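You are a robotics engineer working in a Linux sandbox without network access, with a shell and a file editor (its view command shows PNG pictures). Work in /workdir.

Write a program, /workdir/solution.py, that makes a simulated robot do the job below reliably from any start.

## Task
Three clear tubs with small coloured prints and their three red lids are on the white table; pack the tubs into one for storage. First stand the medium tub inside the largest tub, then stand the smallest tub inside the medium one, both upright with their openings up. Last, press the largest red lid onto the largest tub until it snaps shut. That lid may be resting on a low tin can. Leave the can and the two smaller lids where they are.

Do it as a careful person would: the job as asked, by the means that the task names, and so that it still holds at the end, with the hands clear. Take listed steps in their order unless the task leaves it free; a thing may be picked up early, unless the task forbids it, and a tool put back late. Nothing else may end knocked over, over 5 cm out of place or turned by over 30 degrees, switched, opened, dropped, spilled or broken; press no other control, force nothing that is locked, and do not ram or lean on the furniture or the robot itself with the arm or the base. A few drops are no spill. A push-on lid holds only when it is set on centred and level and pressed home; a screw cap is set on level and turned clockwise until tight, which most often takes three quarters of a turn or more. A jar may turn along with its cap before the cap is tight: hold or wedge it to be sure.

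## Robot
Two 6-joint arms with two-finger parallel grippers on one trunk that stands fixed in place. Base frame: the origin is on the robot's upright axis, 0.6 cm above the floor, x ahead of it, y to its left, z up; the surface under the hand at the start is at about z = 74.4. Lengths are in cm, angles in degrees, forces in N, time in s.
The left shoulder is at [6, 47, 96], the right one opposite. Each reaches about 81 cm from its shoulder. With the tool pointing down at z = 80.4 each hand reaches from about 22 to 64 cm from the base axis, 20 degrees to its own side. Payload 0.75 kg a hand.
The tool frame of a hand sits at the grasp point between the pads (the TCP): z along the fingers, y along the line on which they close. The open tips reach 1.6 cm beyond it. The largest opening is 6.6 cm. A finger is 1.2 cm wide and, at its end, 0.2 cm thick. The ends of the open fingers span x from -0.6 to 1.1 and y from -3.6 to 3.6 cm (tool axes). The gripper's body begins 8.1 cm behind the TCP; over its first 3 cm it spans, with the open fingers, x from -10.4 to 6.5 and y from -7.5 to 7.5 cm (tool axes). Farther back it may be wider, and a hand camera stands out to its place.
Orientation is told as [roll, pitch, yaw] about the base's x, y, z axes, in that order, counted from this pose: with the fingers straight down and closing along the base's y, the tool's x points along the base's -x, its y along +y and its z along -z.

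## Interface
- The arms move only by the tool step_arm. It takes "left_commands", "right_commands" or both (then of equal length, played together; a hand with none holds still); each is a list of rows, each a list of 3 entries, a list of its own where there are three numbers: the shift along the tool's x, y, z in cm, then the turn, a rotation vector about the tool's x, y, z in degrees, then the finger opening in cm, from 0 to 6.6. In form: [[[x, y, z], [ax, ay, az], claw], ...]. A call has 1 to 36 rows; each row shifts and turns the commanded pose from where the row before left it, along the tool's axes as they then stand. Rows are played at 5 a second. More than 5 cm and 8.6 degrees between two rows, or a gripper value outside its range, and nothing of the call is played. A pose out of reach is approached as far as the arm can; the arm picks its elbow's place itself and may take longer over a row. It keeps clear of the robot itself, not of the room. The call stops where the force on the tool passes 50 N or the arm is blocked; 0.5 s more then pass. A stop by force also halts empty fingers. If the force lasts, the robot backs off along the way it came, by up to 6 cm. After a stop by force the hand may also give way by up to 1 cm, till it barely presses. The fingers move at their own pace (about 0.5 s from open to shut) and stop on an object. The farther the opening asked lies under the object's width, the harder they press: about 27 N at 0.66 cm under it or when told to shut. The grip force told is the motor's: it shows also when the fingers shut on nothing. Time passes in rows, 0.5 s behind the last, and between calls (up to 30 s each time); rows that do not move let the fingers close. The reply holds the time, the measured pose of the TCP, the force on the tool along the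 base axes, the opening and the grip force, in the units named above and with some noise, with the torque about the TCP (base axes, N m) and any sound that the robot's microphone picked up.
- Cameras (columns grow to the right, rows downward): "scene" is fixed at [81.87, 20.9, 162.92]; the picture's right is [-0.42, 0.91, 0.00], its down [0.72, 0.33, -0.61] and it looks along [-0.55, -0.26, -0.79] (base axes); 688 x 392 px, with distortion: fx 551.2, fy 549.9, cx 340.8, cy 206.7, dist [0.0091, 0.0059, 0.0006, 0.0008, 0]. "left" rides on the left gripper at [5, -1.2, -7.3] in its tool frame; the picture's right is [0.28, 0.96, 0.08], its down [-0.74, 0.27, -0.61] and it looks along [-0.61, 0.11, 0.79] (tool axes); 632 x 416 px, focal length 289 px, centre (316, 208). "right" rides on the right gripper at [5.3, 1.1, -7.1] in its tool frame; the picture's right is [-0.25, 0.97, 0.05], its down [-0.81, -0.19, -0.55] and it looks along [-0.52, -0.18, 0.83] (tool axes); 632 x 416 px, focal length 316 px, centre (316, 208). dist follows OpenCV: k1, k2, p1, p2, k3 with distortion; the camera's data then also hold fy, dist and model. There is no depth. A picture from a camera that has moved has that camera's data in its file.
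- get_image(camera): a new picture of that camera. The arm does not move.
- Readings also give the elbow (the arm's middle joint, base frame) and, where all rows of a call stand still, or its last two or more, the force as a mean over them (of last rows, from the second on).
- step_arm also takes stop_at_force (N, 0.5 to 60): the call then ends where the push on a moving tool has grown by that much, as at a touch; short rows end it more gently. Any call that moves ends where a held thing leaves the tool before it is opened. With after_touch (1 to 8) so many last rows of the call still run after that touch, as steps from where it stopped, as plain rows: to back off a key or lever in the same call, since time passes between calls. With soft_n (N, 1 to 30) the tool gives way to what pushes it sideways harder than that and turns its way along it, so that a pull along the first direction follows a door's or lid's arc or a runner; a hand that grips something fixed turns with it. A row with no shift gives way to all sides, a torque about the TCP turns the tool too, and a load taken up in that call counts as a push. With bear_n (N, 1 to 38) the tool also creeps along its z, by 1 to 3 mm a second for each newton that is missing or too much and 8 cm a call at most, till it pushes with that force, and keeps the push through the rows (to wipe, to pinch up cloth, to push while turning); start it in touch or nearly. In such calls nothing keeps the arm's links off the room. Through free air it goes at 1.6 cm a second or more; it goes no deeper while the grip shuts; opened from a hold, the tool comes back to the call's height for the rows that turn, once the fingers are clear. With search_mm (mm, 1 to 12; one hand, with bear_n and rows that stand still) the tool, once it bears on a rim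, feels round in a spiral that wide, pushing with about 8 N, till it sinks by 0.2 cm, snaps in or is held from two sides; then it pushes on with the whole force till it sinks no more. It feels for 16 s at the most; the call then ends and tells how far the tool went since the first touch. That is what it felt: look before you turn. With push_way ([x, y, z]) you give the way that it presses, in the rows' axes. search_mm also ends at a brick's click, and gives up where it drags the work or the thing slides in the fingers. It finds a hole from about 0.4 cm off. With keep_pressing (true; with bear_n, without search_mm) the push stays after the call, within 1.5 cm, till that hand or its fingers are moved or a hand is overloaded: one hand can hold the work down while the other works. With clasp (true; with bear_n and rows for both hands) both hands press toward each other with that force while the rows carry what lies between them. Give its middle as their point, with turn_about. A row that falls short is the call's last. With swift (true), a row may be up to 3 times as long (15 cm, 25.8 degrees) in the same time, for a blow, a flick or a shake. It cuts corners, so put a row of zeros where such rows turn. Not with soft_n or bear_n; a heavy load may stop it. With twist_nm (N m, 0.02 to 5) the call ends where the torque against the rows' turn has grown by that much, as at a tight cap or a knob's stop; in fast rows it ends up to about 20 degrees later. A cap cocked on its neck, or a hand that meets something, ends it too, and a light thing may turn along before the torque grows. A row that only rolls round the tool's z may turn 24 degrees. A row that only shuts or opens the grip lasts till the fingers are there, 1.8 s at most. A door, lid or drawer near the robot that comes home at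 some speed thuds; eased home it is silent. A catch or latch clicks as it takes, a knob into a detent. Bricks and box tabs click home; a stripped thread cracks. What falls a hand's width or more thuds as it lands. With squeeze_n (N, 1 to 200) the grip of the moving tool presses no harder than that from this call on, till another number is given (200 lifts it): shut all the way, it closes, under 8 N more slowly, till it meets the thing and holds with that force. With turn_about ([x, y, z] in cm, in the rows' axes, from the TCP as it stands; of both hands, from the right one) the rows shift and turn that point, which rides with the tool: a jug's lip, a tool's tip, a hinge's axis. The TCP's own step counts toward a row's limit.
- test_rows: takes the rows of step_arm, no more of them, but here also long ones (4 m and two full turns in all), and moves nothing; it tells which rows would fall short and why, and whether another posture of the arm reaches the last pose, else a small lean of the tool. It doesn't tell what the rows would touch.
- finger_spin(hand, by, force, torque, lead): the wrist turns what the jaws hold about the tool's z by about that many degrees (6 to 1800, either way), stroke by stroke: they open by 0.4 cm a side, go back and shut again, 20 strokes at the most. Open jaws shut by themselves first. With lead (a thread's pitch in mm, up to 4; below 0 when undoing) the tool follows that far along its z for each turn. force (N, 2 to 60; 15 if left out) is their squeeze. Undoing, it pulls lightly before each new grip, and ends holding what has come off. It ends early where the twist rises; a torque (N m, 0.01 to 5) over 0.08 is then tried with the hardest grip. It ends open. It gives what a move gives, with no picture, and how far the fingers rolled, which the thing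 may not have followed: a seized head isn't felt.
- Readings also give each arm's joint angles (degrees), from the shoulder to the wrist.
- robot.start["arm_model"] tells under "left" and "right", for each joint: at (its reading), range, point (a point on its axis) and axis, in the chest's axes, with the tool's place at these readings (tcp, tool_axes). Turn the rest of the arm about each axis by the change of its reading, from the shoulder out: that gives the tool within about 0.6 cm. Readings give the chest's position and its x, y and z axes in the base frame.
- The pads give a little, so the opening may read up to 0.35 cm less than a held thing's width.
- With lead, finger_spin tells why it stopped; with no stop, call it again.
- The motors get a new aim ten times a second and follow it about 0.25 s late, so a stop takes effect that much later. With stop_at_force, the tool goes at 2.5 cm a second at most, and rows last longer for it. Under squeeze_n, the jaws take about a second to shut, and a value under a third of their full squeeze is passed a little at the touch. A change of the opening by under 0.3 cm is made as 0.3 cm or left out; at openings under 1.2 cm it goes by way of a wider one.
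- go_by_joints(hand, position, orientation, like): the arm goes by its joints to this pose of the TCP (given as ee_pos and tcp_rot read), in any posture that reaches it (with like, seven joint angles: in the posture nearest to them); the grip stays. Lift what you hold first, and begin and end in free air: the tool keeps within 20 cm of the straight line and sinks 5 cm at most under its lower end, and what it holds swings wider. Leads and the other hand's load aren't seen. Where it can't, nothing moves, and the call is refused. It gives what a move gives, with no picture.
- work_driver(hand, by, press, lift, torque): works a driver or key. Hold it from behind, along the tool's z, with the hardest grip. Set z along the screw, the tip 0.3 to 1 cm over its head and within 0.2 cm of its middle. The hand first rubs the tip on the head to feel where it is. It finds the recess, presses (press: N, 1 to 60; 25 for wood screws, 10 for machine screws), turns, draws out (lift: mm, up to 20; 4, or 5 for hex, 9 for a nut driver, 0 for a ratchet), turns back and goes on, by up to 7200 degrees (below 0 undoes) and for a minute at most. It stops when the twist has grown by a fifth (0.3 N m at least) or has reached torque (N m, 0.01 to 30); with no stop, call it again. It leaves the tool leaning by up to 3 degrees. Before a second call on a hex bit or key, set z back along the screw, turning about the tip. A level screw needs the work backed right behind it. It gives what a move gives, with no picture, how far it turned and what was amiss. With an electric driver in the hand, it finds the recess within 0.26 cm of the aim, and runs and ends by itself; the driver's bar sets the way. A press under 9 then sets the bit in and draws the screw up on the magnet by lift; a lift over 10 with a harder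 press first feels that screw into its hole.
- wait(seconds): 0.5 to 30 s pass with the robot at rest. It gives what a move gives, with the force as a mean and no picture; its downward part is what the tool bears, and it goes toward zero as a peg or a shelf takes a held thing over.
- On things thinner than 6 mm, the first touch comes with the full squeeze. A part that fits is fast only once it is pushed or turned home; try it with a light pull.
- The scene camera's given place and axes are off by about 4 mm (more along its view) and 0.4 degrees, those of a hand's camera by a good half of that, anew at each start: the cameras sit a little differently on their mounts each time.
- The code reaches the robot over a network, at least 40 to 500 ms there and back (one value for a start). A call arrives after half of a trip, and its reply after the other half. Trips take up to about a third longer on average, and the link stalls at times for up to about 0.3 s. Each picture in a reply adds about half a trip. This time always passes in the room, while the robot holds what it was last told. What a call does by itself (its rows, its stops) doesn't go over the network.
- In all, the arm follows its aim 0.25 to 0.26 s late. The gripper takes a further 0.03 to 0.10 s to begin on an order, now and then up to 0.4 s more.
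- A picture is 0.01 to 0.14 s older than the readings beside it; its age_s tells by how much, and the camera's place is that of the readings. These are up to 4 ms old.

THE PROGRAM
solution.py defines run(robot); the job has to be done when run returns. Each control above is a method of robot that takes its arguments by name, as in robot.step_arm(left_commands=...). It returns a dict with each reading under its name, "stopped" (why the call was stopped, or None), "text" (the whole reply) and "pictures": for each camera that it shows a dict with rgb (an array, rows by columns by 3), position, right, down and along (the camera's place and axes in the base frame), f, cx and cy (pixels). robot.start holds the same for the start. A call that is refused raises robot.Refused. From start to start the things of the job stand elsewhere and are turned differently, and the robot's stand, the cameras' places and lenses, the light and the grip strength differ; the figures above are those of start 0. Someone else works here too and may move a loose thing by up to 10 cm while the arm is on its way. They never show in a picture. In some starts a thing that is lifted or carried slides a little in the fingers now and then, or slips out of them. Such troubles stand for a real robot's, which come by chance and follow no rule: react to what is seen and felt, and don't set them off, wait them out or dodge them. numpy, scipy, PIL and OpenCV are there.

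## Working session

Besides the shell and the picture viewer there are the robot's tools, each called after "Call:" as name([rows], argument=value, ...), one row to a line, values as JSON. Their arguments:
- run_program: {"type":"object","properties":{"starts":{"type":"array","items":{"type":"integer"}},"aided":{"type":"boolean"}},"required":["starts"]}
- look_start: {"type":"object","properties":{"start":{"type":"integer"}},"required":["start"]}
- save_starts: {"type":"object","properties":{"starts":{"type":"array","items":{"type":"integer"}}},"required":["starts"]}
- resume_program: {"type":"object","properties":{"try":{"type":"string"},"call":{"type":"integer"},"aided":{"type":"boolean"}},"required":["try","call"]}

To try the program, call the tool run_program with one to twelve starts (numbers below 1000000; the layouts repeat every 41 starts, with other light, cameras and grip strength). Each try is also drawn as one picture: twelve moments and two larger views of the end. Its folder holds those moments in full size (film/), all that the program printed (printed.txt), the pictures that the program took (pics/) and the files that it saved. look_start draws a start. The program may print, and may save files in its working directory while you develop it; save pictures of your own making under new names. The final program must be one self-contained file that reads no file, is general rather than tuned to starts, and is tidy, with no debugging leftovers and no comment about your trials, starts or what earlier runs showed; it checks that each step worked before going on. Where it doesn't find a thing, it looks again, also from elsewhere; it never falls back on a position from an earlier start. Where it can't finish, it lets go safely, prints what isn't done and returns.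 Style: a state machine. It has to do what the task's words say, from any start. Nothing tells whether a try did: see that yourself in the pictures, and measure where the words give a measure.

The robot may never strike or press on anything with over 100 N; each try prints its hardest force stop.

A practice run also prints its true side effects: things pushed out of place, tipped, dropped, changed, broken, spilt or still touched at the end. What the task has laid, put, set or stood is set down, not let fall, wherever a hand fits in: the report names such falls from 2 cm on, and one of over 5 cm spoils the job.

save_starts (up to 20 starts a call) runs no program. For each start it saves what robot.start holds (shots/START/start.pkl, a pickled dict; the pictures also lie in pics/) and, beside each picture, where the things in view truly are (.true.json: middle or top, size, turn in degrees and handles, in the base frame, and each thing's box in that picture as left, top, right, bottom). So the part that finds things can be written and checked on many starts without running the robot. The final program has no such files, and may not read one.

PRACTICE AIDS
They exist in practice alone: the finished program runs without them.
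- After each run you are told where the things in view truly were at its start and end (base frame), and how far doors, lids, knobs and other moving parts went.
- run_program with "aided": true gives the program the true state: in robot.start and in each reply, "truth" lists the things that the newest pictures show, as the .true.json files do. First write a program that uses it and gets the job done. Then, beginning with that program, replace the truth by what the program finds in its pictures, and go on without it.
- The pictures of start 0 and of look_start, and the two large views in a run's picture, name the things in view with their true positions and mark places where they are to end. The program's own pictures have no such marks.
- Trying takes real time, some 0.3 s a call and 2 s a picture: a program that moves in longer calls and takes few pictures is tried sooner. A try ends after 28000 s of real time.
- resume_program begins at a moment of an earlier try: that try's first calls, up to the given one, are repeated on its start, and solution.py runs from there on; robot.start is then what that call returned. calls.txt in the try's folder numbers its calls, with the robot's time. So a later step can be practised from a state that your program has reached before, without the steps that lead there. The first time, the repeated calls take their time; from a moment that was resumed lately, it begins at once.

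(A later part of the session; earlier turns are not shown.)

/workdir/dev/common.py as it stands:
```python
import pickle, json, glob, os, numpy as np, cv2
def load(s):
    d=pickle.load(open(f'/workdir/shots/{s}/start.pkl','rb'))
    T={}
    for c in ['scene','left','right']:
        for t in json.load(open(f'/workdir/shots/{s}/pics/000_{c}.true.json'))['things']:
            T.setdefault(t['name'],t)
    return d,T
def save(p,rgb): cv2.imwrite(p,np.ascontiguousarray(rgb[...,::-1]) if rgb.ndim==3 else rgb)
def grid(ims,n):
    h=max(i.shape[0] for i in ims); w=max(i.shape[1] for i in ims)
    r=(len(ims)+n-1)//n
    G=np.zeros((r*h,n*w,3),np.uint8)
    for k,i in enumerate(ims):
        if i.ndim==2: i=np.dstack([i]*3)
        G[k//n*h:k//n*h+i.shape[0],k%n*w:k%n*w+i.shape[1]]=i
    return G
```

```bash
cd /workdir/dev; for f in a9.py a10.py a11.py a12.py; do echo "=== $f"; cat $f; done; tail -75 ../solution.py; cat ../runs/010_start2/printed.txt | cut -c1-260
```

```text
=== a9.py
from common import *; from vis0 import *
exec(open('vis1.py').read())
np.set_printoptions(precision=2,suppress=True,linewidth=200)
L=pickle.load(open('../runs/004_start0/log.pkl','rb'));ims=[]
for t,r,c in L:
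    if 'right' in r.get('pictures',{}):
        v=View(r['pictures']['right'])
        for c0,rr in (([53.4,-27.1,79.8],4.68),([52.1,-9.4,81],5.63)):
            t0=time.time();o=rim_fit(v,np.array(c0),rr,dbg=True)
            if o: print(rr,o['c']-c0,np.degrees(o['n'][:2]),np.array([o[k] for k in ('seen','inl','sc','h')]),round(time.time()-t0,2));ims.append(o['im'])
save('t.png',grid(ims,2))
=== a10.py
from common import *; from kin import *; from vis0 import *
np.set_printoptions(precision=2,suppress=True,linewidth=200)
L=pickle.load(open('../runs/010_start2/log.pkl','rb'));A=Arm(L[0][1]['arm_model']['left']);h='left'
RINGS=[(6.05,0),(6.0,0.85),(5.85,1.0)];c0=np.array([53,21.8,78.5]);rows=[]
for i,(t,r,c) in enumerate(L):
    if t=='rand':
        q0=np.array(r[h+'_joint angles'])[[0,1,3,4,5,6]];q=A.ik(np.array(r[h+'_ee_pos']),rot_of(r[h+'_tcp_rot']),q0);qc=A.ik(c[h][0],c[h][1],q)
        v=View(L[i+1][1]['pictures'][h]);ry=v.rays(lid_edge(v,v.proj(c0)))
        f=least_squares(lambda x:lid_res(v,ry,x[:3],nrm(x[3:]),RINGS),np.r_[c0,0,0],loss='soft_l1',f_scale=.03)
        rows.append(np.r_[q,qc,f.x[:3]-c0,np.degrees(f.x[3:])])
R=np.array(rows)
for a,b in zip(R[:24],R[1:25]): print('dc',b[6:12]-a[6:12],'dq',b[:6]-a[:6],'lag',b[6:12]-b[:6],'lid',b[12:15])
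lag=R[:,6:12]-R[:,:6];dq=np.diff(R[:,:6],axis=0)
for j in range(6): print(j,[(round(lag[1:,j][m].mean(),2),round(lag[1:,j][m].std(),2),int(m.sum())) for m in (dq[:,j]>.08,dq[:,j]<-.08)])
print(R[:,12:].std(0))
=== a11.py
from common import *; from vis0 import *
LAY={}
for s in range(120):
    d,T=load(s)
    for n,t in T.items():
        if 'centre' in t and 'size' in t: LAY.setdefault(s%41,{}).setdefault(n,t)
pickle.dump(LAY,open('lay.pkl','wb'))
for k,T in LAY.items():
    o=[]
    for n,t in T.items():
        if t['size'][2]>8:
            for m in ('large printed tub','medium printed tub','small printed tub','large lid'):
                if m in T:
                    d=np.array(t['centre'][:2])-T[m]['centre'][:2]
                    if np.hypot(*d)<24: o.append(f"{n.split()[-1]}-{m[0]+m[-3:]} {np.hypot(*d):.0f}")
    if o or 'large lid' not in T: print(k,o,'large lid' in T)
ims=[]
for s in (1,5,6,7,9,11,15,25,27,32,35,39):
    d,T=load(s);v=View(d['pictures']['scene']);f=cv2.GaussianBlur(v.rgb.astype(np.float32),(0,0),1.5)+8
    c=np.log(f[...,2])-np.log(f[...,:2].mean(2));u=v.proj(T['large printed tub']['centre']).astype(int)
    c-=np.median(c[max(0,u[1]-50):u[1]+50,max(0,u[0]-50):u[0]+50])
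    ims+=[cv2.resize(i,None,fx=.5,fy=.5,interpolation=cv2.INTER_AREA) for i in (v.rgb,np.clip(128-c*1000,0,255).astype(np.uint8))]
save('t.png',grid(ims,4))
=== a12.py
from common import *; from vis0 import *
def tri(obs):
    A=np.zeros((3,3));b=np.zeros(3)
    for s,u in obs:
        v=View(load(s)[0]['pictures']['scene']);d=v.rays([u])[0];d/=np.linalg.norm(d);M=np.eye(3)-np.outer(d,d);A+=M;b+=M@v.o
    return np.linalg.solve(A,b).round(1)
print('top FR',tri([(0,(124,90)),(2,(234,46)),(5,(222,190)),(12,(268,58)),(16,(201,50)),(14,(258,36))]))
print('bot FR',tri([(0,(132,112)),(2,(237,66)),(5,(214,205)),(12,(270,80)),(16,(207,73)),(14,(261,58))]))
ims=[]
for s in (5,10,13,17):
    v=View(load(s)[0]['pictures']['scene']);im=np.clip(v.rgb*1.8,0,255).astype(np.uint8)
    for z in (83.5,88.3):
        cv2.polylines(im,[v.proj([[18,-58,z],[18,58,z],[-18,58,z],[-18,-58,z]]).astype(np.int32)],True,(255,255,0))
    ims.append(im)
save('t.png',grid(ims,2))
            r=s.b.r.step_arm(**{h+'_commands':rows[k:k+36]},**kw)
            if r['stopped']: break
        s.cmd=c;s.aim=(p,R); s.b.cmd[h]=[*s.arm.fk(c)[:2],s.w]; s.b.note('go '+tag,r)
        q1=s.q();lag=c-q1
        if free:
            side=np.sign(c-q-s.mid); moved=(abs(q1-q0)>0.12)&(abs(d)>0.04)
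            s.mid=np.where(moved,lag-side*PLAY,np.clip(s.mid,lag-PLAY,lag+PLAY))
        s.tell(tag,r,f"aim {p.round(2)} err {(s.b.pos(h)-p).round(2)} rerr {Rot.from_matrix(s.b.rot(h)@R.T).as_rotvec(degrees=True).round(1)} lag {lag.round(1)}")
        return r
    def tell(s,tag,r,x=''):
        h=s.h
        print(f"{tag:10s} t={r['time']:.1f} {x or r[h+'_ee_pos']} F {r[h+'_contact_force']} w {r[h+'_width']} gf {r[h+'_gripper_force']}",r['stopped'] or '',*[l for l in r['text'].split('\n') if not l.startswith(('left_','right_','chest','time')) and 'joints allow' not in l])
    def reach(s,p=None,R=None,tol=.2,**kw):
        s.go(p,R,**kw)
        for i in range(3):
            if np.linalg.norm(s.b.pos(s.h)-s.aim[0])<tol: break
            s.go(tag=' trim')
    def raw(s,rows,tag='',**kw):
        r=s.b.r.step_arm(**{s.h+'_commands':rows},**kw); s.b.note('raw '+tag,r); s.tell(tag,r); return r
    def grip(s,w,**kw):
        s.w=w; return s.raw([[[0,0,0],[0,0,0],w]]*3,'grip',**kw)
RINGS=[(6.05,0),(6.0,0.85),(5.85,1.0)]
def see_lid(b,cam,c0,tag=''):
    v=View(b.pic(cam,tag)); E=lid_edge(v,v.proj(c0)); E=E[(E.min(1)>4)&(E[:,0]<v.rgb.shape[1]-5)&(E[:,1]<v.rgb.shape[0]-5)]; ry=v.rays(E)
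    f=least_squares(lambda x:lid_res(v,ry,x[:3],nrm(x[3:]),RINGS),np.r_[c0,0,0],loss='soft_l1',f_scale=.03)
    print('   lid',cam,len(E),f.x[:3].round(2),'tilt',np.degrees(f.x[3:]).round(1),'res %.3f'%np.median(abs(f.fun))); b.show('large lid')
    return f.x[:3],nrm(f.x[3:])
OFF={}
def view(b,h,tag=''):
    v=View(b.pic(h,tag)); v.o=v.o+b.rot(h)@OFF[h]; return v
def see_lid(b,cam,c0,tag=''):
    v=view(b,cam,tag); E=lid_edge(v,v.proj(c0)); E=E[(E.min(1)>4)&(E[:,0]<v.rgb.shape[1]-5)&(E[:,1]<v.rgb.shape[0]-5)]; ry=v.rays(E)
    f=least_squares(lambda x:lid_res(v,ry,x[:3],nrm(x[3:]),RINGS),np.r_[c0,0,0],loss='soft_l1',f_scale=.03)
    print('   lid',cam,len(E),f.x[:3].round(2),'tilt',np.degrees(f.x[3:]).round(1),'res %.3f'%np.median(abs(f.fun)),'tool',((f.x[:3]-b.pos(cam))@b.rot(cam)).round(2)); b.show('large lid')
    return f.x[:3],nrm(f.x[3:])
RR={'large':5.63,'medium':4.68,'small':3.53}
def top(b,n): t=b.T[n+' printed tub']; return np.r_[t['centre'][:2],t['centre'][2]+t['size'][2]/2-.1]
def see_tub(b,h,n):
    v=view(b,h,n); o=rim_fit(v,top(b,n),RR[n],xy=1.5)
    t=b.T[n+' printed tub']
    if o is None: print('   none',n,t); return None
    print('   ',n,o['c'].round(2),np.degrees(o['n'][:2]).round(1),np.round([o[k] for k in ('seen','inl','sc','h')],2),'tool',((o['c']-b.pos(h))@b.rot(h)).round(2),np.degrees(o['n']@b.rot(h)[:,:2]).round(1),'true',top(b,n).round(1),t['tilt'],t['foot_top_z']); return o['c']
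def run(robot):
    b=Bot(robot)
    try:
        for h in SH: OFF[h],e=finger_offset(View(robot.start['pictures'][h]),b.pos(h),b.rot(h)); print(h,OFF[h],e)
        b.pic('scene'); HL=Hand(b,'left'); H=Hand(b,'right'); h='right'
        az=lambda p:np.degrees(np.arctan2(p[1]-SH[h][1],p[0]-SH[h][0]))
        H.go([38,-35,104],tool(0))
        h='left';H=HL
        lid=np.array(b.T['large lid']['centre'])-[0,0,.5]
        R=tool(az(lid)+30); H.reach(lid-R[:,1]*2-R[:,0]*2+[0,0,9],R,w=6.6,tag='hover'); rng=np.random.default_rng(1); base=H.cmd.copy()
        for i in range(45):
            cn=base+rng.uniform(-1,1,6)*[.6,2,1.2,.9,.9,.9] if i%3==0 else H.cmd+np.sign(H.cmd-prev)*rng.uniform(0,.3,6)
            prev=H.cmd; pa,A,_=H.arm.fk(H.cmd);pb,B,_=H.arm.fk(cn); H.cmd=cn; b.cmd[h]=[pb,B,6.6]
            r=robot.step_arm(left_commands=[[(A.T@(pb-pa)).tolist(),Rot.from_matrix(A.T@B).as_rotvec(degrees=True).tolist(),6.6],[[0,0,0],[0,0,0],6.6]]); b.note('rand',r); b.pic(h,'rand')
        H.aim=(b.pos(h),b.rot(h))
        for tilt,up,sq in ((0,.15,200),(0,.15,10),(0,.3,200),(20,.1,200),(32,.1,200)):
            lid=np.array(b.T['large lid']['centre'])-[0,0,.5]
            if tilt>25 and np.linalg.norm((lid-SH[h])[:2])<50: continue
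            print('LID',tilt,up,sq)
            R=tool(az(lid),tilt); tip=np.array([0.74 if tilt else .27,0,1.6])
            G=lambda c,R:c-R[:,1]*5.7+[0,0,.5+up]-R@tip
            H.reach(G(lid,R)+[0,0,5],R,w=2.,tag='above')
            c,n=see_lid(b,h,lid)
            H.reach(G(c,R)+[0,0,1],R,tag='near')
            c,n=see_lid(b,h,c)
            H.go(G(c,R),R,step=.25,free=False,tag='down')
            c2,n=see_lid(b,h,c)
            H.grip(0,squeeze_n=sq)
            c2,n=see_lid(b,h,c)
            H.go(G(c,R)+[0,0,2],step=.5,tag='lift')
            c2,n=see_lid(b,h,c2+[0,0,2])
            H.go(G(c,R)+[0,0,.1],step=.5,free=False,tag='back');H.grip(2.);H.go(G(c,R)+[0,0,3],step=.5,tag='up');see_lid(b,h,c)
    finally: b.dump()
left [-0.04261886  0.04493283  0.06604281] 0.0981269512264921
right [0.0922042  0.16127559 0.03986928] 0.3391458707784709
           t=4.3 aim [ 38. -35. 104.] err [ 0.15  0.11 -0.35] rerr [ 0.7  0.5 -0.1] lag [ 0.3  0.2  0.5 -0.7 -0.1  0.2] F [0.7, 2.0, 6.8] w 6.59 gf 0.1 
hover      t=9.8 aim [55.06 19.86 87.5 ] err [-0.22 -0.19 -0.25] rerr [-0.1  0.8 -0.1] lag [-0.2  0.2  0.1 -0.3 -0.4 -0.1] F [-26.8, 14.6, -1.7] w 6.59 gf 0.0 
 trim      t=10.7 aim [55.06 19.86 87.5 ] err [ 0.1   0.08 -0.57] rerr [-0.1  0.3  0.1] lag [-0.  -2.3  1.  -0.9 -0.6  0.4] F [27.7, -16.0, -0.7] w 6.59 gf 0.1 
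 trim      t=11.7 aim [55.06 19.86 87.5 ] err [-0.09  0.1  -0.23] rerr [0.4 0.1 0.1] lag [ 0.2 -2.3  0.6 -0.6  0.1  0.2] F [29.3, -15.9, -1.9] w 6.59 gf 0.1 
 trim      t=12.7 aim [55.06 19.86 87.5 ] err [-0.09 -0.07  0.18] rerr [-0.1  0.2  0.1] lag [-0.1 -2.2 -0.1 -0.5 -0.3 -0.3] F [5.1, -3.6, -5.8] w 6.59 gf 0.1 
LID 0 0.15 200
above      t=64.2 aim [50.54 16.65 85.75] err [ 0.18 -0.05  0.01] rerr [-0.2 -0.6  0.1] lag [ 0.1 -2.2  0.6 -0.6 -0.3 -0.4] F [23.4, -16.1, -2.3] w 2.05 gf 0.1 
   lid left 486 [53.34 21.41 78.59] tilt [-0.3  1.3] res 0.014 tool [0.03 5.46 7.18]
   truth large lid [53.0, 21.8, 79.0] 0 [78.5, 79.5] -42.0
near       t=65.7 aim [50.88 16.26 81.84] err [ 0.11 -0.08  0.61] rerr [-0.2 -0.4 -0.2] lag [ 0.1  0.3 -0.1 -0.4 -0.5  0.1] F [-19.5, 13.2, 2.4] w 2.05 gf 0.0 
 trim      t=66.7 aim [50.88 16.26 81.84] err [-0.04 -0.15  0.18] rerr [-0.3 -0.6 -0.3] lag [-0.1  0.9 -0.1 -0.4  0.4  0.2] F [4.4, -2.5, 5.6] w 2.05 gf 0.0 
 trim      t=67.7 aim [50.88 16.26 81.84] err [-0.22 -0.04 -0.06] rerr [-0.   0.6  0. ] lag [-0.2  0.8 -1.  -0.7  0.6  0.2] F [-21.6, 13.6, 0.8] w 2.05 gf 0.0 
 trim      t=68.7 aim [50.88 16.26 81.84] err [ 0.28 -0.06  0.36] rerr [ 0.1 -0.4 -0. ] lag [-0.2 -1.2 -0.1 -0.7 -0.5  0.1] F [-6.4, 4.0, -2.8] w 2.05 gf 0.0 
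   lid left 561 [53.29 21.47 78.55] tilt [-0.1  1.4] res 0.014 tool [0.63 5.63 3.67]
   truth large lid [53.0, 21.8, 79.0] 0 [78.5, 79.5] -42.0
down       t=70.6 aim [50.84 16.31 80.8 ] err [ 0.22 -0.22  0.08] rerr [-0.3 -0.4 -0.4] lag [-0.2  0.5  0.5 -0.4 -0.4  0.2] F [2.8, -3.1, 5.8] w 2.05 gf 0.0 
   lid left 604 [53.27 21.47 78.54] tilt [0.  1.6] res 0.014 tool [0.66 5.78 2.32]
   truth large lid [53.0, 21.8, 79.0] 0 [78.5, 79.5] -42.0
grip       t=72.1 [51.04, 16.1, 80.79] F [5.1, -4.7, 5.6] w 0.67 gf 32.7 
   lid left 518 [53.44 21.27 78.75] tilt [-0.6 -0. ] res 0.014 tool [0.38 5.69 2.02]
   truth large lid [53.2, 21.6, 79.1] 2 [78.4, 79.9] -45.0
lift       t=73.8 aim [50.84 16.31 82.8 ] err [ 0.25 -0.02 -0.53] rerr [ 0.3 -0.1 -0. ] lag [-0.2 -2.1 -0.2 -0.4  0.2  0. ] F [9.8, -6.1, -7.2] w 0.67 gf 33.1 
   lid left 520 [53.46 21.51 80.26] tilt [-0.8 -1. ] res 0.013 tool [0.37 5.71 2.04]
   truth large lid [53.2, 21.8, 80.6] 3 [79.8, 81.5] -44.0
back       t=75.5 aim [50.84 16.31 80.9 ] err [-0.14  0.09  0.26] rerr [-0.4 -0.3  0.1] lag [-0.2  0.7 -0.5 -0.5  0.4 -0.2] F [4.3, -3.0, 3.7] w 0.67 gf 32.5 
grip       t=76.9 [50.63, 16.42, 81.14] F [-10.0, 6.0, 2.4] w 1.98 gf 0.0 
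up         t=78.9 aim [50.84 16.31 83.8 ] err [-0.08  0.2  -0.15] rerr [ 0.4  0.3 -0.3] lag [-0.1 -2.3 -0.2 -0.5 -0.1  0.1] F [-1.0, 1.1, -9.1] w 1.98 gf 0.0 
   lid left 516 [53.11 21.52 78.58] tilt [-0.2  1.2] res 0.012 tool [0.28 5.5  5.09]
   truth large lid [52.8, 21.9, 79.0] 0 [78.5, 79.5] -44.0
LID 0 0.15 10
above      t=80.2 aim [50.34 16.75 85.75] err [ 0.01 -0.03  0.06] rerr [-0.3 -0.3 -0.3] lag [-0.1 -1.9  0.1 -0.4  0.4  0.1] F [21.0, -15.6, -4.1] w 1.98 gf 0.0 
   lid left 480 [53.14 21.49 78.57] tilt [-0.2  1.4] res 0.014 tool [-0.12  5.54  7.24]
   truth large lid [52.8, 21.9, 79.0] 0 [78.5, 79.5] -44.0
near       t=81.7 aim [50.68 16.34 81.82] err [ 0.2  -0.03  0.75] rerr [-0.5 -0.9 -0.2] lag [ 0.1  0.9 -1.  -0.5  0.2  0.3] F [-17.5, 13.6, 3.0] w 1.98 gf 0.0 
 trim      t=82.7 aim [50.68 16.34 81.82] err [-0.12  0.05  0.05] rerr [0.1 0.4 0.1] lag [ 0.1  1.  -1.  -0.5  0.3  0.3] F [-21.5, 14.7, 0.8] w 1.98 gf 0.1 
   lid left 539 [53.07 21.53 78.59] tilt [0.1 1.4] res 0.015 tool [0.18 5.72 3.27]
   truth large lid [52.8, 21.9, 79.0] 0 [78.5, 79.5] -44.0
down       t=84.4 aim [50.62 16.38 80.84] err [ 0.2  -0.08 -0.05] rerr [-0.1 -0.3  0.1] lag [ 0.1  0.7  0.3 -0.8 -0.1  0.2] F [5.6, -2.4, 5.8] w 1.98 gf 0.0 
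   lid left 602 [53.09 21.57 78.55] tilt [-0.1  1.5] res 0.016 tool [0.49 5.72 2.24]
   truth large lid [52.8, 21.9, 79.0] 0 [78.5, 79.5] -44.0
grip       t=86.5 [50.73, 16.34, 80.56] F [-1.9, 2.3, 3.9] w 0.7 gf 25.4 
   lid left 505 [53.06 21.6  79.08] tilt [-1.7 -5.4] res 0.015 tool [0.41 5.72 1.51]
   truth large lid [52.8, 21.9, 79.5] 7 [78.0, 81.0] -44.0
lift       t=88.2 aim [50.62 16.38 82.84] err [-0.12  0.03 -0.96] rerr [ 0.5  0.7 -0.1] lag [-0.2 -2.1 -0.8 -0.5  0.4  0. ] F [-1.9, 1.6, -9.4] w 0.7 gf 25.6 
   lid left 485 [52.84 21.66 80.42] tilt [-1.3 -6.1] res 0.013 tool [0.4  5.73 1.47]
   truth large lid [52.6, 21.9, 80.9] 7 [79.3, 82.4] -45.0
back       t=89.9 aim [50.62 16.38 80.94] err [ 0.32 -0.18  0.8 ] rerr [-0.5 -0.7  0.2] lag [-0.1  0.3  0.8 -0.5 -0.5  0.1] F [4.9, -3.5, 4.3] w 0.7 gf 25.2 
grip       t=91.2 [50.92, 16.21, 81.69] F [-7.1, 4.2, 3.9] w 2.02 gf 0.1 
up         t=93.2 aim [50.62 16.38 83.84] err [ 0.   -0.01  0.14] rerr [-0.2 -0.1 -0.1] lag [ 0.1 -1.8 -1.  -0.6  0.6  0.1] F [1.4, -1.0, -8.4] w 2.02 gf 0.0 
   lid left 499 [53.32 21.4  78.57] tilt [-0.1  1.3] res 0.013 tool [0.02 5.72 5.4 ]
   truth large lid [53.1, 21.8, 79.0] 0 [78.5, 79.5] -44.0
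LID 0 0.3 200
above      t=94.5 aim [50.65 16.65 85.9 ] err [ 0.05  0.02 -0.07] rerr [0.2 0.1 0. ] lag [-0.1 -2.1 -0.6 -0.7  0.3 -0.1] F [-1.8, -0.1, -9.5] w 2.02 gf 0.1 
   lid left 479 [53.33 21.41 78.57] tilt [-0.4  1.3] res 0.012 tool [-0.12  5.41  7.27]
   truth large lid [53.1, 21.8, 79.0] 0 [78.5, 79.5] -44.0
near       t=96.0 aim [50.88 16.26 81.97] err [ 0.31 -0.28  0.9 ] rerr [-0.6 -0.7 -0.1] lag [ 0.1  0.3  1.1 -0.6 -0.8  0.3] F [4.0, -1.6, 4.7] w 2.02 gf 0.0 
 trim      t=97.0 aim [50.88 16.26 81.97] err [-0.06 -0.02  0.03] rerr [-0.  -0.1 -0.1] lag [ 0.1  0.5  0.8 -0.8 -0.5  0.3] F [5.0, -3.2, 5.7] w 2.02 gf 0.0 
   lid left 548 [53.29 21.45 78.55] tilt [0.  1.3] res 0.015 tool [0.29 5.76 3.45]
   truth large lid [53.1, 21.8, 79.0] 0 [78.5, 79.5] -44.0
down       t=98.9 aim [50.84 16.29 80.95] err [-0.11  0.07 -0.25] rerr [0.3 0.1 0.2] lag [-0.2  0.4  0.5 -0.6 -0.3 -0.1] F [-1.7, 0.6, 4.9] w 2.02 gf 0.0 
   lid left 584 [53.29 21.45 78.55] tilt [0.  1.5] res 0.016 tool [0.11 5.69 2.17]
   truth large lid [53.1, 21.8, 79.0] 0 [78.5, 79.5] -44.0
grip       t=100.4 [50.73, 16.37, 80.68] F [-11.1, 7.1, 4.5] w 0.7 gf 33.2 
   lid left 512 [53.28 21.46 78.62] tilt [0.  1.9] res 0.018 tool [0.13 5.69 2.08]
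   truth large lid [53.1, 21.8, 79.0] 0 [78.5, 79.5] -44.0
lift       t=102.1 aim [50.84 16.29 82.95] err [-0.33  0.16 -1.04] rerr [0.6 0.9 0.2] lag [-0.2 -2.3 -0.5 -0.5  0.2 -0.3] F [-2.2, 0.4, -9.2] w 0.7 gf 32.8 
   lid left 505 [53.03 21.53 79.83] tilt [0.7 1.5] res 0.015 tool [0.1  5.66 2.09]
   truth large lid [52.8, 21.9, 80.2] 1 [79.6, 80.8] -44.0
back       t=103.8 aim [50.84 16.29 81.05] err [ 0.27 -0.25  0.89] rerr [-0.5 -0.7 -0.3] lag [-0.2  0.2  1.  -0.5 -0.7 -0.1] F [3.1, -3.2, 5.2] w 0.7 gf 32.9 
grip       t=105.2 [51.16, 16.08, 81.94] F [5.0, -3.2, 4.8] w 2.02 gf 0.1 
up         t=107.2 aim [50.84 16.29 83.95] err [0.05 0.05 0.17] rerr [-0.1  0.   0. ] lag [-0.1 -2.2 -0.3 -0.6 -0.   0.1] F [-1.4, 1.0, -8.8] w 2.02 gf 0.0 
   lid left 488 [53.74 21.06 78.56] tilt [-0.2  1.1] res 0.013 tool [-0.29  5.52  5.55]
   truth large lid [53.5, 21.5, 79.0] 0 [78.5, 79.5] -45.0
LID 20 0.1 200
above      t=109.3 aim [50.93 16.41 85.86] err [ 0.09 -0.03  0.16] rerr [-0.2 -0.4 -0.2] lag [ 0.1 -2.   0.5 -0.8 -0.3  0.3] F [19.1, -11.0, -4.5] w 2.02 gf 0.0 
   lid left 428 [53.77 21.07 78.77] tilt [0.1 0.3] res 0.013 tool [2.35 5.43 6.86]
   truth large lid [53.5, 21.5, 79.0] 0 [78.5, 79.5] -45.0
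near       t=110.8 aim [51.21 15.98 82.13] err [ 0.14 -0.09  0.62] rerr [-0.3 -0.6 -0.1] lag [ 0.1  0.5 -0.4 -0.7 -0.2  0.3] F [-11.4, 9.9, 4.2] w 2.02 gf 0.0 
 trim      t=111.7 aim [51.21 15.98 82.13] err [-0.13 -0.04 -0.01] rerr [-0.1  0.5  0.1] lag [ 0.1  0.5 -0.2 -0.9 -0.1  0.5] F [-15.7, 12.6, 1.5] w 2.02 gf 0.1 
   lid left 577 [53.69 21.1  78.75] tilt [-0.3  0.7] res 0.014 tool [1.24 5.8  3.1 ]
   truth large lid [53.5, 21.5, 79.0] 0 [78.5, 79.5] -45.0
down       t=113.6 aim [51.13 16.01 81.11] err [ 0.1  -0.08  0.18] rerr [ 0.  -0.6 -0.4] lag [-0.   0.7  0.4 -0.8 -0.3  0.5] F [4.3, -2.4, 5.6] w 2.02 gf 0.0 
   lid left 469 [53.64 21.1  78.75] tilt [-0.6  0.8] res 0.015 tool [1.23 5.68 2.28]
   truth large lid [53.5, 21.5, 79.0] 0 [78.5, 79.5] -45.0
grip       t=115.1 [51.21, 15.91, 81.25] F [4.4, -1.7, 5.8] w 0.0 gf 25.0 
   lid left 510 [53.1  19.89 78.9 ] tilt [0.4 1.9] res 0.013 tool [1.06 4.39 2.13]
   truth large lid [53.0, 20.3, 79.0] 0 [78.5, 79.5] -41.0
lift       t=116.8 aim [51.13 16.01 83.11] err [-0.15  0.1  -0.55] rerr [0.5 0.3 0. ] lag [-0.3 -1.9 -0.6 -0.5 -0.  -0.2] F [-2.1, 0.2, -8.9] w 0.0 gf 25.0 
   lid left 480 [53.14 19.9  78.86] tilt [0.5 1.3] res 0.016 tool [1.14 4.35 3.55]
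   truth large lid [53.0, 20.3, 79.0] 0 [78.5, 79.5] -41.0
back       t=118.5 aim [51.13 16.01 81.21] err [ 0.25 -0.23  0.77] rerr [-0.7 -1.  -0.2] lag [-0.3  0.8  0.3 -0.7 -0.1  0.2] F [3.6, -2.8, 5.9] w 0.0 gf 25.2 
grip       t=120.3 [51.37, 15.77, 81.99] F [-0.2, 0.2, -0.1] w 1.98 gf 0.1 
up         t=122.3 aim [51.13 16.01 84.11] err [0.08 0.02 0.07] rerr [ 0.   0.1 -0.3] lag [-0.1 -1.9 -0.3 -0.7 -0.3  0.3] F [-2.3, 0.0, -9.4] w 1.98 gf 0.0 
   lid left 435 [53.16 19.9  78.75] tilt [-0.2  0.1] res 0.011 tool [1.97 4.33 5.06]
   truth large lid [53.0, 20.3, 79.0] 0 [78.5, 79.5] -41.0
LID 32 0.1 200
above      t=124.0 aim [49.99 15.45 85.85] err [ 0.09 -0.01  0.22] rerr [-0.5 -0.4  0.3] lag [ 0.  -1.7  0.4 -0.8 -0.3  0. ] F [16.4, -11.3, -4.9] w 1.98 gf 0.0 
 trim      t=125.0 aim [49.99 15.45 85.85] err [-0.08  0.02  0.16] rerr [ 0.1 -0.   0.1] lag [-0.1  0.5 -0.6 -0.2  0.  -0.6] F [-12.0, 10.4, 0.1] w 1.98 gf 0.1 
   lid left 475 [53.15 19.85 78.86] tilt [-0.1  0. ] res 0.015 tool [3.24 5.4  6.42]
   truth large lid [53.0, 20.3, 79.0] 0 [78.5, 79.5] -41.0
near       t=126.5 aim [50.14 15.   82.21] err [ 0.06 -0.16  0.27] rerr [-0.2 -0.1 -0.3] lag [ 0.   0.7 -0.4 -1.4 -0.7  0.8] F [-10.4, 9.6, 4.5] w 1.98 gf 0.1 
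 trim      t=127.5 aim [50.14 15.   82.21] err [ 0.05 -0.06  0.03] rerr [ 0.  -0.5 -0.1] lag [-0.1  0.7  0.4 -0.4 -0.2 -0. ] F [3.9, -1.8, 6.7] w 1.98 gf 0.0 
   lid left 430 [53.09 19.77 78.76] tilt [-0.5 -0.5] res 0.027 tool [1.77 5.62 3.02]
   truth large lid [53.0, 20.3, 79.0] 0 [78.5, 79.5] -41.0
down       t=129.4 aim [50.08 14.93 81.11] err [-0.1  -0.03  0.07] rerr [-0.2  0.2 -0.1] lag [ 0.1  0.9  0.2 -1.3 -0.3  0.8] F [4.2, -2.1, 6.7] w 1.98 gf 0.1 
   lid left 564 [53.14 19.84 78.74] tilt [-1.  -0.4] res 0.017 tool [1.02 5.87 2.21]
   truth large lid [53.0, 20.3, 79.0] 0 [78.5, 79.5] -41.0
grip       t=130.9 [49.97, 14.91, 81.15] F [4.2, -2.4, 6.6] w 0.7 gf 33.0 
   lid left 539 [53.53 19.65 78.62] tilt [-2.1 -2.5] res 0.019 tool [0.68 5.89 2.52]
   truth large lid [53.2, 20.0, 79.0] 1 [78.4, 79.7] -45.0
lift       t=132.6 aim [50.08 14.93 83.11] err [-0.22  0.08 -0.8 ] rerr [0.5 1.  0.2] lag [-0.  -2.1 -0.3 -0.3 -0.1 -0.5] F [-1.3, 1.5, -10.0] w 0.7 gf 32.7 
   lid left 477 [53.43 19.76 80.03] tilt [-2.2 -4.7] res 0.016 tool [0.5  5.89 2.35]
   truth large lid [53.1, 20.1, 80.4] 3 [79.4, 81.4] -45.0
back       t=134.3 aim [50.08 14.93 81.21] err [-0.   -0.21  0.66] rerr [-0.8 -0.6 -0.4] lag [-0.2  0.7  0.1 -1.6 -0.   1. ] F [1.6, -3.1, 5.2] w 0.7 gf 32.8 
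grip       t=135.7 [50.16, 14.78, 81.89] F [3.1, -2.2, 5.3] w 1.98 gf 0.1 
up         t=137.6 aim [50.08 14.93 84.11] err [-0.07 -0.01  0.22] rerr [-0.1 -0.  -0.3] lag [-0.2 -1.7 -0.5 -0.8 -0.1  0.2] F [-1.5, 0.4, -10.1] w 1.98 gf 0.0 
   lid left 509 [53.58 19.31 78.96] tilt [ 0.1 -2.4] res 0.020 tool [2.08 5.59 5.03]
   truth large lid [53.5, 19.7, 79.1] 2 [78.3, 79.9] -46.0
```

View /workdir/dev/g0.png

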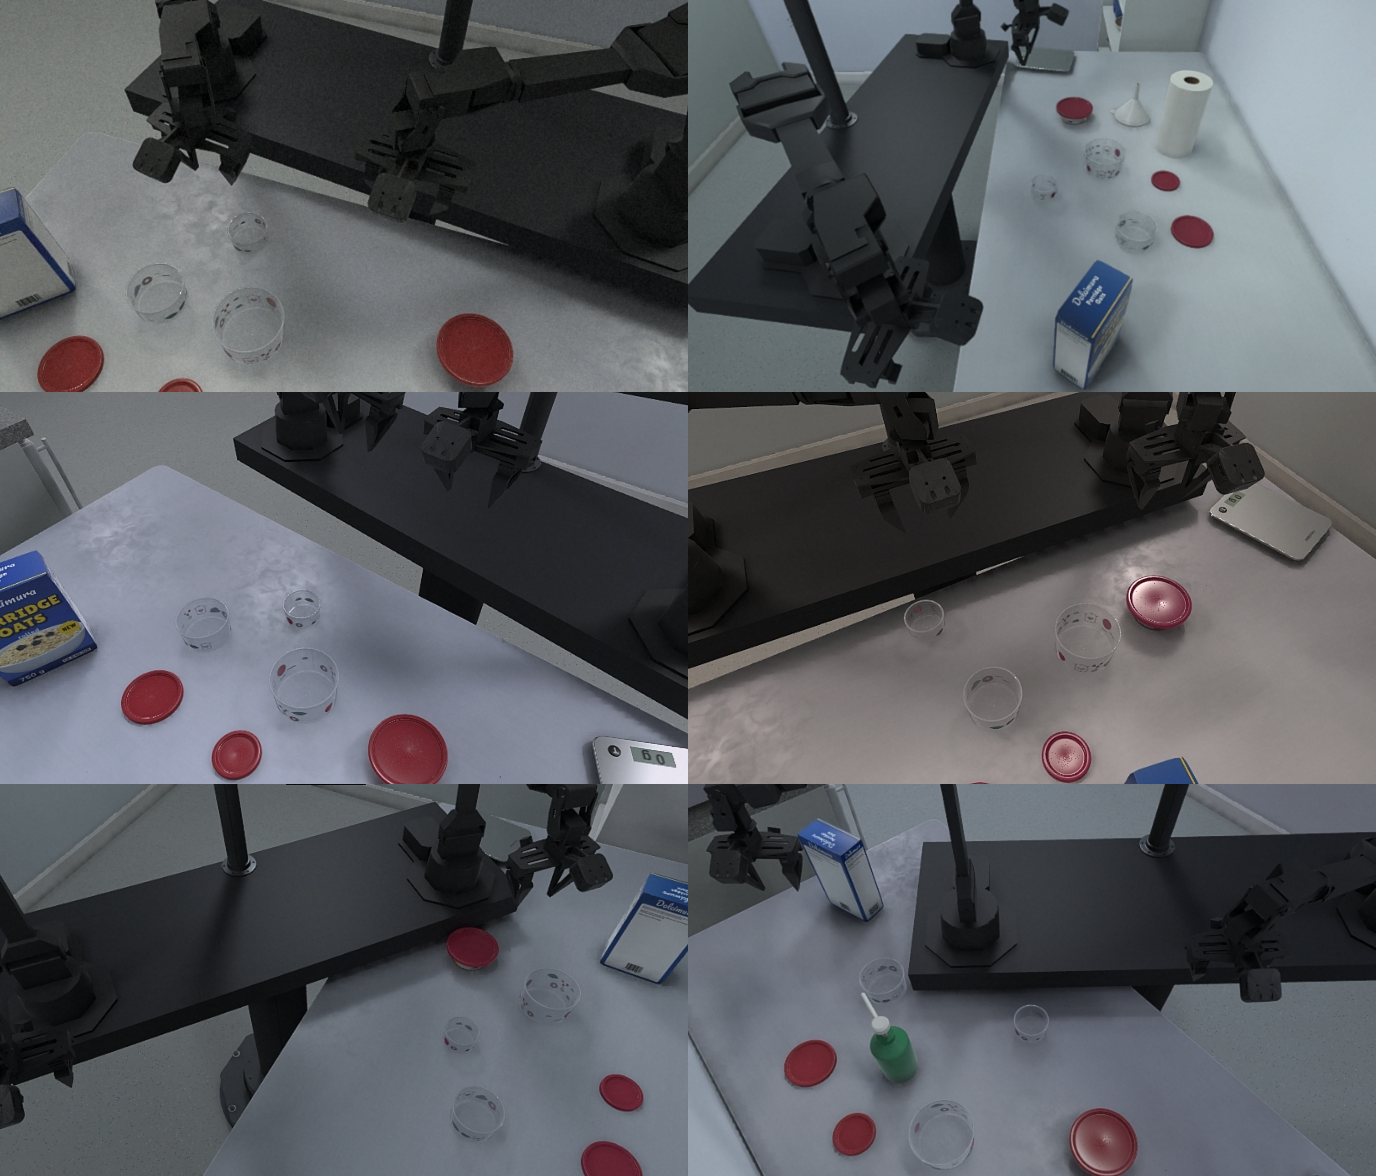

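View /workdir/runs/010_start2/film.png

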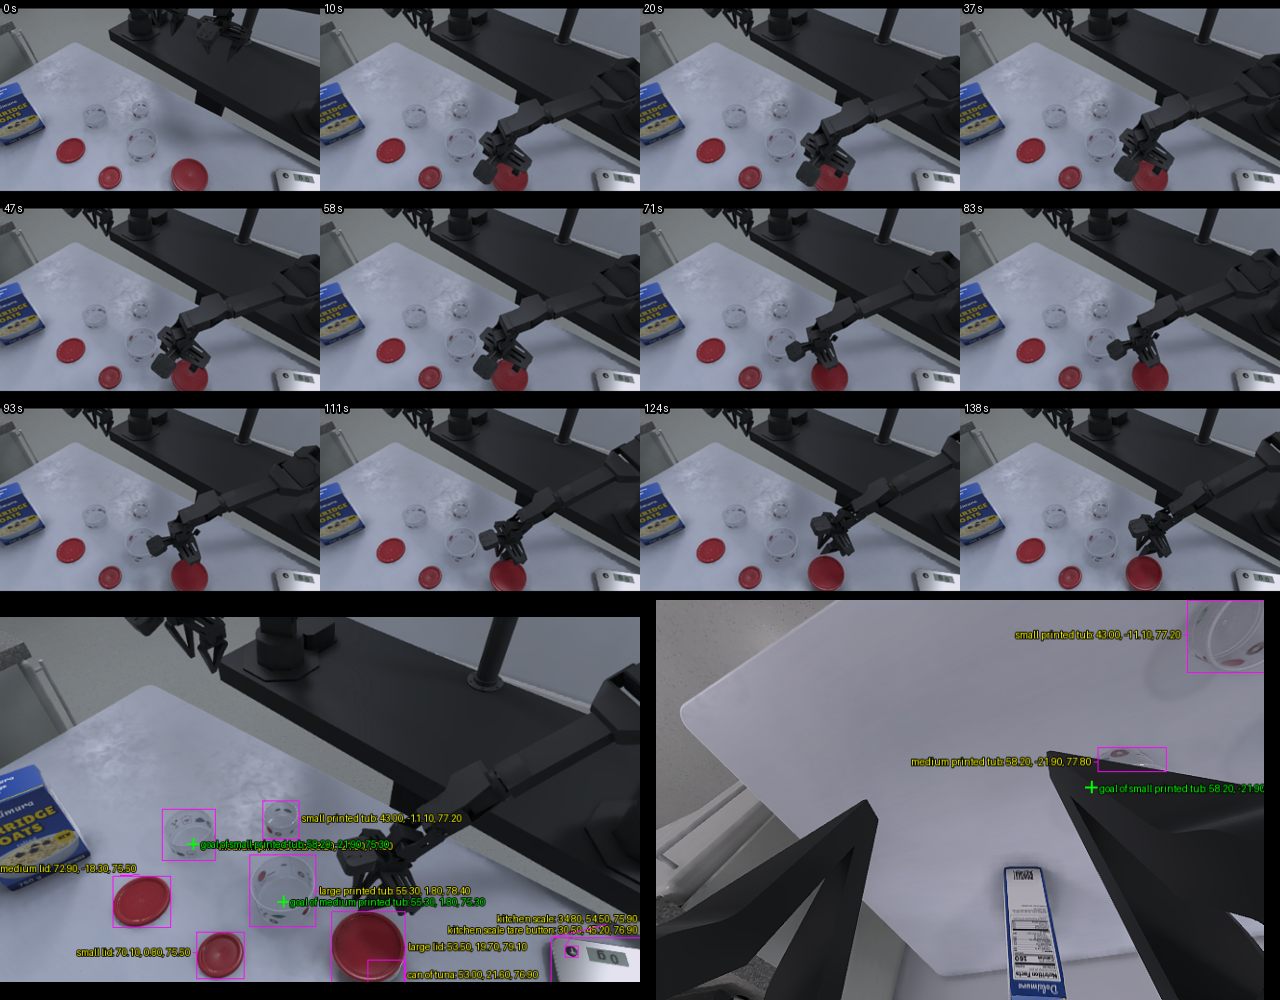

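```bash
cd /workdir/dev; cat > b1.py <<'E'
from common import *
import scipy; print(scipy.__version__, np.__version__)
np.set_printoptions(precision=2,suppress=True,linewidth=200)
d,T=load(0)
for h in ('left','right'):
    m=d['arm_model'][h]
    for k,v in m.items(): print(h,k,v)
print(d.keys())
P=[]
for s in range(120):
    d,T=load(s); P.append(np.r_[d['left_ee_pos'],d['left_tcp_rot'],d['right_ee_pos'],d['right_tcp_rot'],d['chest position']])
P=np.array(P);print(P.min(0),P.max(0),P.std(0),sep='\n')
for s in (3,44,85):
    d,T=load(s); print(s,{n:t.get('centre') for n,t in T.items()})
L=pickle.load(open('lay.pkl','rb'))
print([np.round(np.hypot(*(np.array(T['large lid']['centre'])-T['can of tuna']['centre'])[:2]),1) for T in L.values() if 'can of tuna' in T and 'large lid' in T])
print({n:t['size'] for T in L.values() for n,t in T.items()})
E
python3 b1.py; python3 a11.py
```

```text
1.16.1 2.3.5
left at [53.3, 23.7, 0.0, 66.22, -0.08, 90.91, 53.23]
left range [[-175.0, 175.0], [-104.0, 70.0], [0.0, 0.0], [2.0, 178.0], [-175.0, 175.0], [-105.0, 126.0], [-175.0, 175.0]]
left point [[6.0, 47.0, -4.8], [6.0, 47.0, 0.0], [6.0, 47.0, 0.0], [16.47, 32.96, 25.08], [28.42, 16.93, 25.11], [34.39, 8.91, 25.12], [34.32, 9.04, 14.65]]
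left axis [[0.0, 0.0, -1.0], [0.8018, 0.5977, 0.0], [0.0, 0.0, 0.0], [0.8018, 0.5977, 0.0], [-0.5977, 0.8018, -0.0014], [0.8018, 0.5977, 0.0014], [0.0075, -0.0124, 0.9999]]
left slides [False, False, False, False, False, False, False]
left tcp [34.25, 9.16, 5.15]
left tool_axes [[-1.0, 0.0003, 0.0067], [0.0003, 0.9999, 0.0124], [-0.0067, 0.0124, -0.9999]]
right at [38.44, 14.08, 0.0, 86.31, 0.09, 80.28, 38.2]
right range [[-175.0, 175.0], [-104.0, 70.0], [0.0, 0.0], [2.0, 178.0], [-175.0, 175.0], [-105.0, 126.0], [-175.0, 175.0]]
right point [[6.0, -47.0, -4.81], [6.0, -47.0, 0.0], [6.0, -47.0, 0.0], [16.24, -38.87, 27.65], [31.65, -26.64, 24.04], [39.36, -20.53, 22.24], [39.25, -20.59, 11.76]]
right axis [[0.0, 0.0, 1.0], [-0.6217, 0.7833, 0.0], [0.0, 0.0, 0.0], [-0.6217, 0.7833, 0.0], [0.7704, 0.6115, -0.1804], [-0.6214, 0.7835, 0.0016], [-0.0101, -0.0061, -0.9999]]
right slides [False, False, False, False, False, False, False]
right tcp [39.16, -20.65, 2.27]
right tool_axes [[-1.0, -0.003, 0.0094], [-0.003, 1.0, -0.006], [-0.0093, -0.0061, -0.9999]]
dict_keys(['stopped', 'text', 'time', 'left_ee_pos', 'left_tcp_rot', 'left_contact_force', 'left_moment', 'left_width', 'left_gripper_force', 'left_joint angles', 'left_elbow', 'right_ee_pos', 'right_tcp_rot', 'right_contact_force', 'right_moment', 'right_width', 'right_gripper_force', 'right_joint angles', 'right_elbow', 'chest position', 'chest axes', 'pictures', 'arm_model'])
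[ 17.41  -3.93  96.11  -0.6    0.2   -0.1    6.87 -82.96  95.56  -1.     0.    -0.1   -0.02  -0.03  95.97]
[ 47.36  81.21 110.42   0.9    0.8    0.1   49.97   3.97 110.08   1.6    2.     0.3    0.03   0.03  96.03]
[ 4.79 13.56  3.82  0.25  0.11  0.06  7.03 23.99  3.67  0.66  0.42  0.07  0.01  0.01  0.01]
3 {'medium printed tub': [44.9, -3.7, 76.8], 'tub large': None, 'small printed tub': [24.6, -9.4, 76.2], 'tub medium': None, 'large printed tub': [41.2, 16.0, 77.4], 'large lid': [39.6, 32.8, 78.0], 'can of tuna': [39.6, 32.8, 75.9], 'small lid': [57.5, 3.6, 74.5], 'medium lid': [60.3, -12.6, 74.5]}
44 {'medium printed tub': [44.9, -3.7, 76.8], 'tub large': None, 'small printed tub': [24.6, -9.4, 76.2], 'tub medium': None, 'large printed tub': [41.2, 16.0, 77.4], 'large lid': [39.6, 32.8, 78.0], 'can of tuna': [39.6, 32.8, 75.9], 'small lid': [57.5, 3.6, 74.5]}
85 {'medium printed tub': [44.9, -3.7, 76.8], 'tub large': None, 'small printed tub': [24.6, -9.4, 76.2], 'tub medium': None, 'large printed tub': [41.2, 16.0, 77.4], 'large lid': [39.6, 32.8, 78.0], 'can of tuna': [39.6, 32.8, 75.9], 'small lid': [57.5, 3.6, 74.5], 'porridge oats box': [74.3, 7.1, 84.9], 'medium lid': [60.3, -12.6, 74.5]}
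[np.float64(0.0), np.float64(0.0), np.float64(0.0), np.float64(0.0), np.float64(0.0), np.float64(0.0), np.float64(0.0), np.float64(0.0), np.float64(0.0), np.float64(0.0), np.float64(0.0), np.float64(0.0), np.float64(0.0), np.float64(0.0), np.float64(0.0), np.float64(0.0), np.float64(0.0), np.float64(0.0), np.float64(0.1), np.float64(0.0), np.float64(0.0), np.float64(0.0), np.float64(0.0), np.float64(0.0), np.float64(0.0), np.float64(0.0), np.float64(0.0), np.float64(0.0), np.float64(0.0), np.float64(0.0), np.float64(0.1), np.float64(0.0), np.float64(0.0), np.float64(0.0), np.float64(0.0), np.float64(0.0), np.float64(0.0), np.float64(0.0)]
{'medium printed tub': [9.6, 9.6, 5.6], 'small printed tub': [7.3, 7.3, 4.4], 'large printed tub': [11.5, 11.5, 6.8], 'large lid': [12.1, 12.1, 1.0], 'small lid': [7.9, 7.9, 1.0], 'porridge oats box': [13.3, 6.8, 21.0], 'medium lid': [10.2, 10.2, 1.0], 'can of tuna': [8.5, 8.5, 3.8], 'funnel': [13.5, 11.5, 12.5], 'kitchen scale': [17.0, 22.0, 1.8], 'washing-up liquid': [7.2, 7.2, 14.7], 'kitchen roll': [11.2, 11.2, 23.0]}
1 ['funnel-llid 19'] True
5 ['liquid-ltub 18', 'liquid-mtub 20'] True
7 [] False
9 [] False
11 ['liquid-mtub 24', 'roll-mtub 23'] True
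14 ['funnel-llid 16'] True
17 ['liquid-llid 16'] True
20 ['roll-ltub 21'] True
25 ['box-ltub 22'] True
27 ['liquid-llid 20'] True
29 ['liquid-ltub 21'] True
30 ['box-mtub 20'] True
31 ['box-mtub 19'] True
32 ['roll-stub 23', 'roll-llid 22'] True
34 ['roll-llid 17'] True
35 ['funnel-ltub 24'] True
37 ['roll-llid 20', 'liquid-mtub 19'] True
38 ['box-mtub 23'] True
```

```bash
mkdir -p /workdir/src; cd /workdir; cat > solution.py <<'E'
import numpy as np, cv2, pickle
from scipy.spatial.transform import Rotation as Rot
np.set_printoptions(precision=2,suppress=True,linewidth=200)
DOWN = np.diag([-1.0, 1.0, -1.0])
FLANGE = Rot.from_euler('y', -90, degrees=True).as_matrix() @ DOWN
UPPER, FORE, WRIST = 30.6, 30.0, 19.98
SH={'left':np.array([6,47,96.]),'right':np.array([6,-47,96.])}
def turn(order, angles): return Rot.from_euler(order, angles, degrees=True).as_matrix()
def ik(S,p,R):
    w=p-WRIST*R[...,2]-S
    az=np.degrees(np.arctan2(w[...,1],w[...,0])); d=np.linalg.norm(w,axis=-1); e=np.degrees(np.arcsin(w[...,2]/d))
    a=e+np.degrees(np.arccos(np.clip((UPPER**2+d*d-FORE**2)/(2*UPPER*d),-1,1)))
    f=e-np.degrees(np.arccos(np.clip((FORE**2+d*d-UPPER**2)/(2*FORE*d),-1,1)))
    F=turn('ZY',np.stack([az,-f],-1))
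    return np.concatenate([np.stack([az,78.7-a,a-f+11.3],-1),Rot.from_matrix(F.swapaxes(-1,-2)@R@FLANGE.T).as_euler('XYX',degrees=True)],-1)
def fk(S,q):
    A=turn('ZY',np.stack([q[...,0],q[...,1]-78.7],-1));F=turn('ZY',np.stack([q[...,0],q[...,1]+q[...,2]-90],-1))
    R=F@turn('XYX',q[...,3:])@FLANGE
    return S+UPPER*A[...,0]+FORE*F[...,0]+WRIST*R[...,2],R
def run(robot):
    h='left';S=SH[h];st={}
    def read(r): st['r']=r; return ik(S,np.array(r[h+'_ee_pos']),turn('xyz',r[h+'_tcp_rot'])@DOWN)
    q=read(robot.start);print(q,robot.start[h+'_joint angles'])
    r=robot.go_by_joints(hand=h,position=[36,40,104],orientation=[0,0,0]);print(r['text']);print(list(r))
    c=ik(S,np.array([36,40,104.]),DOWN);st['c']=c;print('lag',c-read(r))
    r=robot.test_rows(left_commands=[[[-5,0,0],[0,0,0],6.6]]*3);print(r)
    r=robot.test_rows(left_commands=[[[-5,0,0],[0,0,0],6.6]]*9);print(r)
    r=robot.test_rows(left_commands=[[[2,-2,2.5],[0,0,0],6.6]]*11);print(r)
    def play(C,tag,hold=0):
        rows=[]
        for cn in C:
            for k in (1,2,3,5,8,12,20,30):
                P,R=fk(S,np.linspace(st['c'],cn,k+1));rv=Rot.from_matrix(R[:-1].swapaxes(1,2)@R[1:]).as_rotvec(degrees=True)
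                if np.linalg.norm(np.diff(P,axis=0),axis=1).max()<2.5 and np.linalg.norm(rv,axis=1).max()<6:break
            rows+=[[(R[i].T@(P[i+1]-P[i])).tolist(),rv[i].tolist(),6.6] for i in range(k)];st['c']=cn
        p0=np.array(st['r'][h+'_ee_pos']);r=robot.step_arm(left_commands=rows);q=read(r)
        print(f'{tag:8s}',r['time'],len(rows),'lag',st['c']-q,'moved',np.array(r[h+'_ee_pos'])-p0,r[h+'_contact_force'],r['stopped'] or '');return q
    for P,tilt in (([50,30,92],0),([60,25,90],0),([60,25,90],25)):
        P=np.array(P,float);R=turn('xyz',[0,-tilt,-22])@DOWN;print('AT',P,tilt,ik(S,P,R))
        play([ik(S,P+[0,1,6],R)],'above');c=ik(S,P,R);q=play([c,c],'down')
        for i in range(5): q=play([c],'edge')
        for i in range(2): q=play([c]*10,'edge10')
        c=q+[0,-.6,0,0,0,0];play([c],'relax')
        for i in range(6): play([c],'mid')
        for i in range(2): play([c]*10,'mid10')
        p0=np.array(st['r'][h+'_ee_pos']);read(robot.wait(seconds=2));print('wait',np.array(st['r'][h+'_ee_pos'])-p0)
        for i in range(2): p0=np.array(st['r'][h+'_ee_pos']);read(robot.step_arm(right_commands=[[[0,0,0],[0,0,0],6.6]]));print('other',np.array(st['r'][h+'_ee_pos'])-p0)
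E
```

```text
(no output)
```

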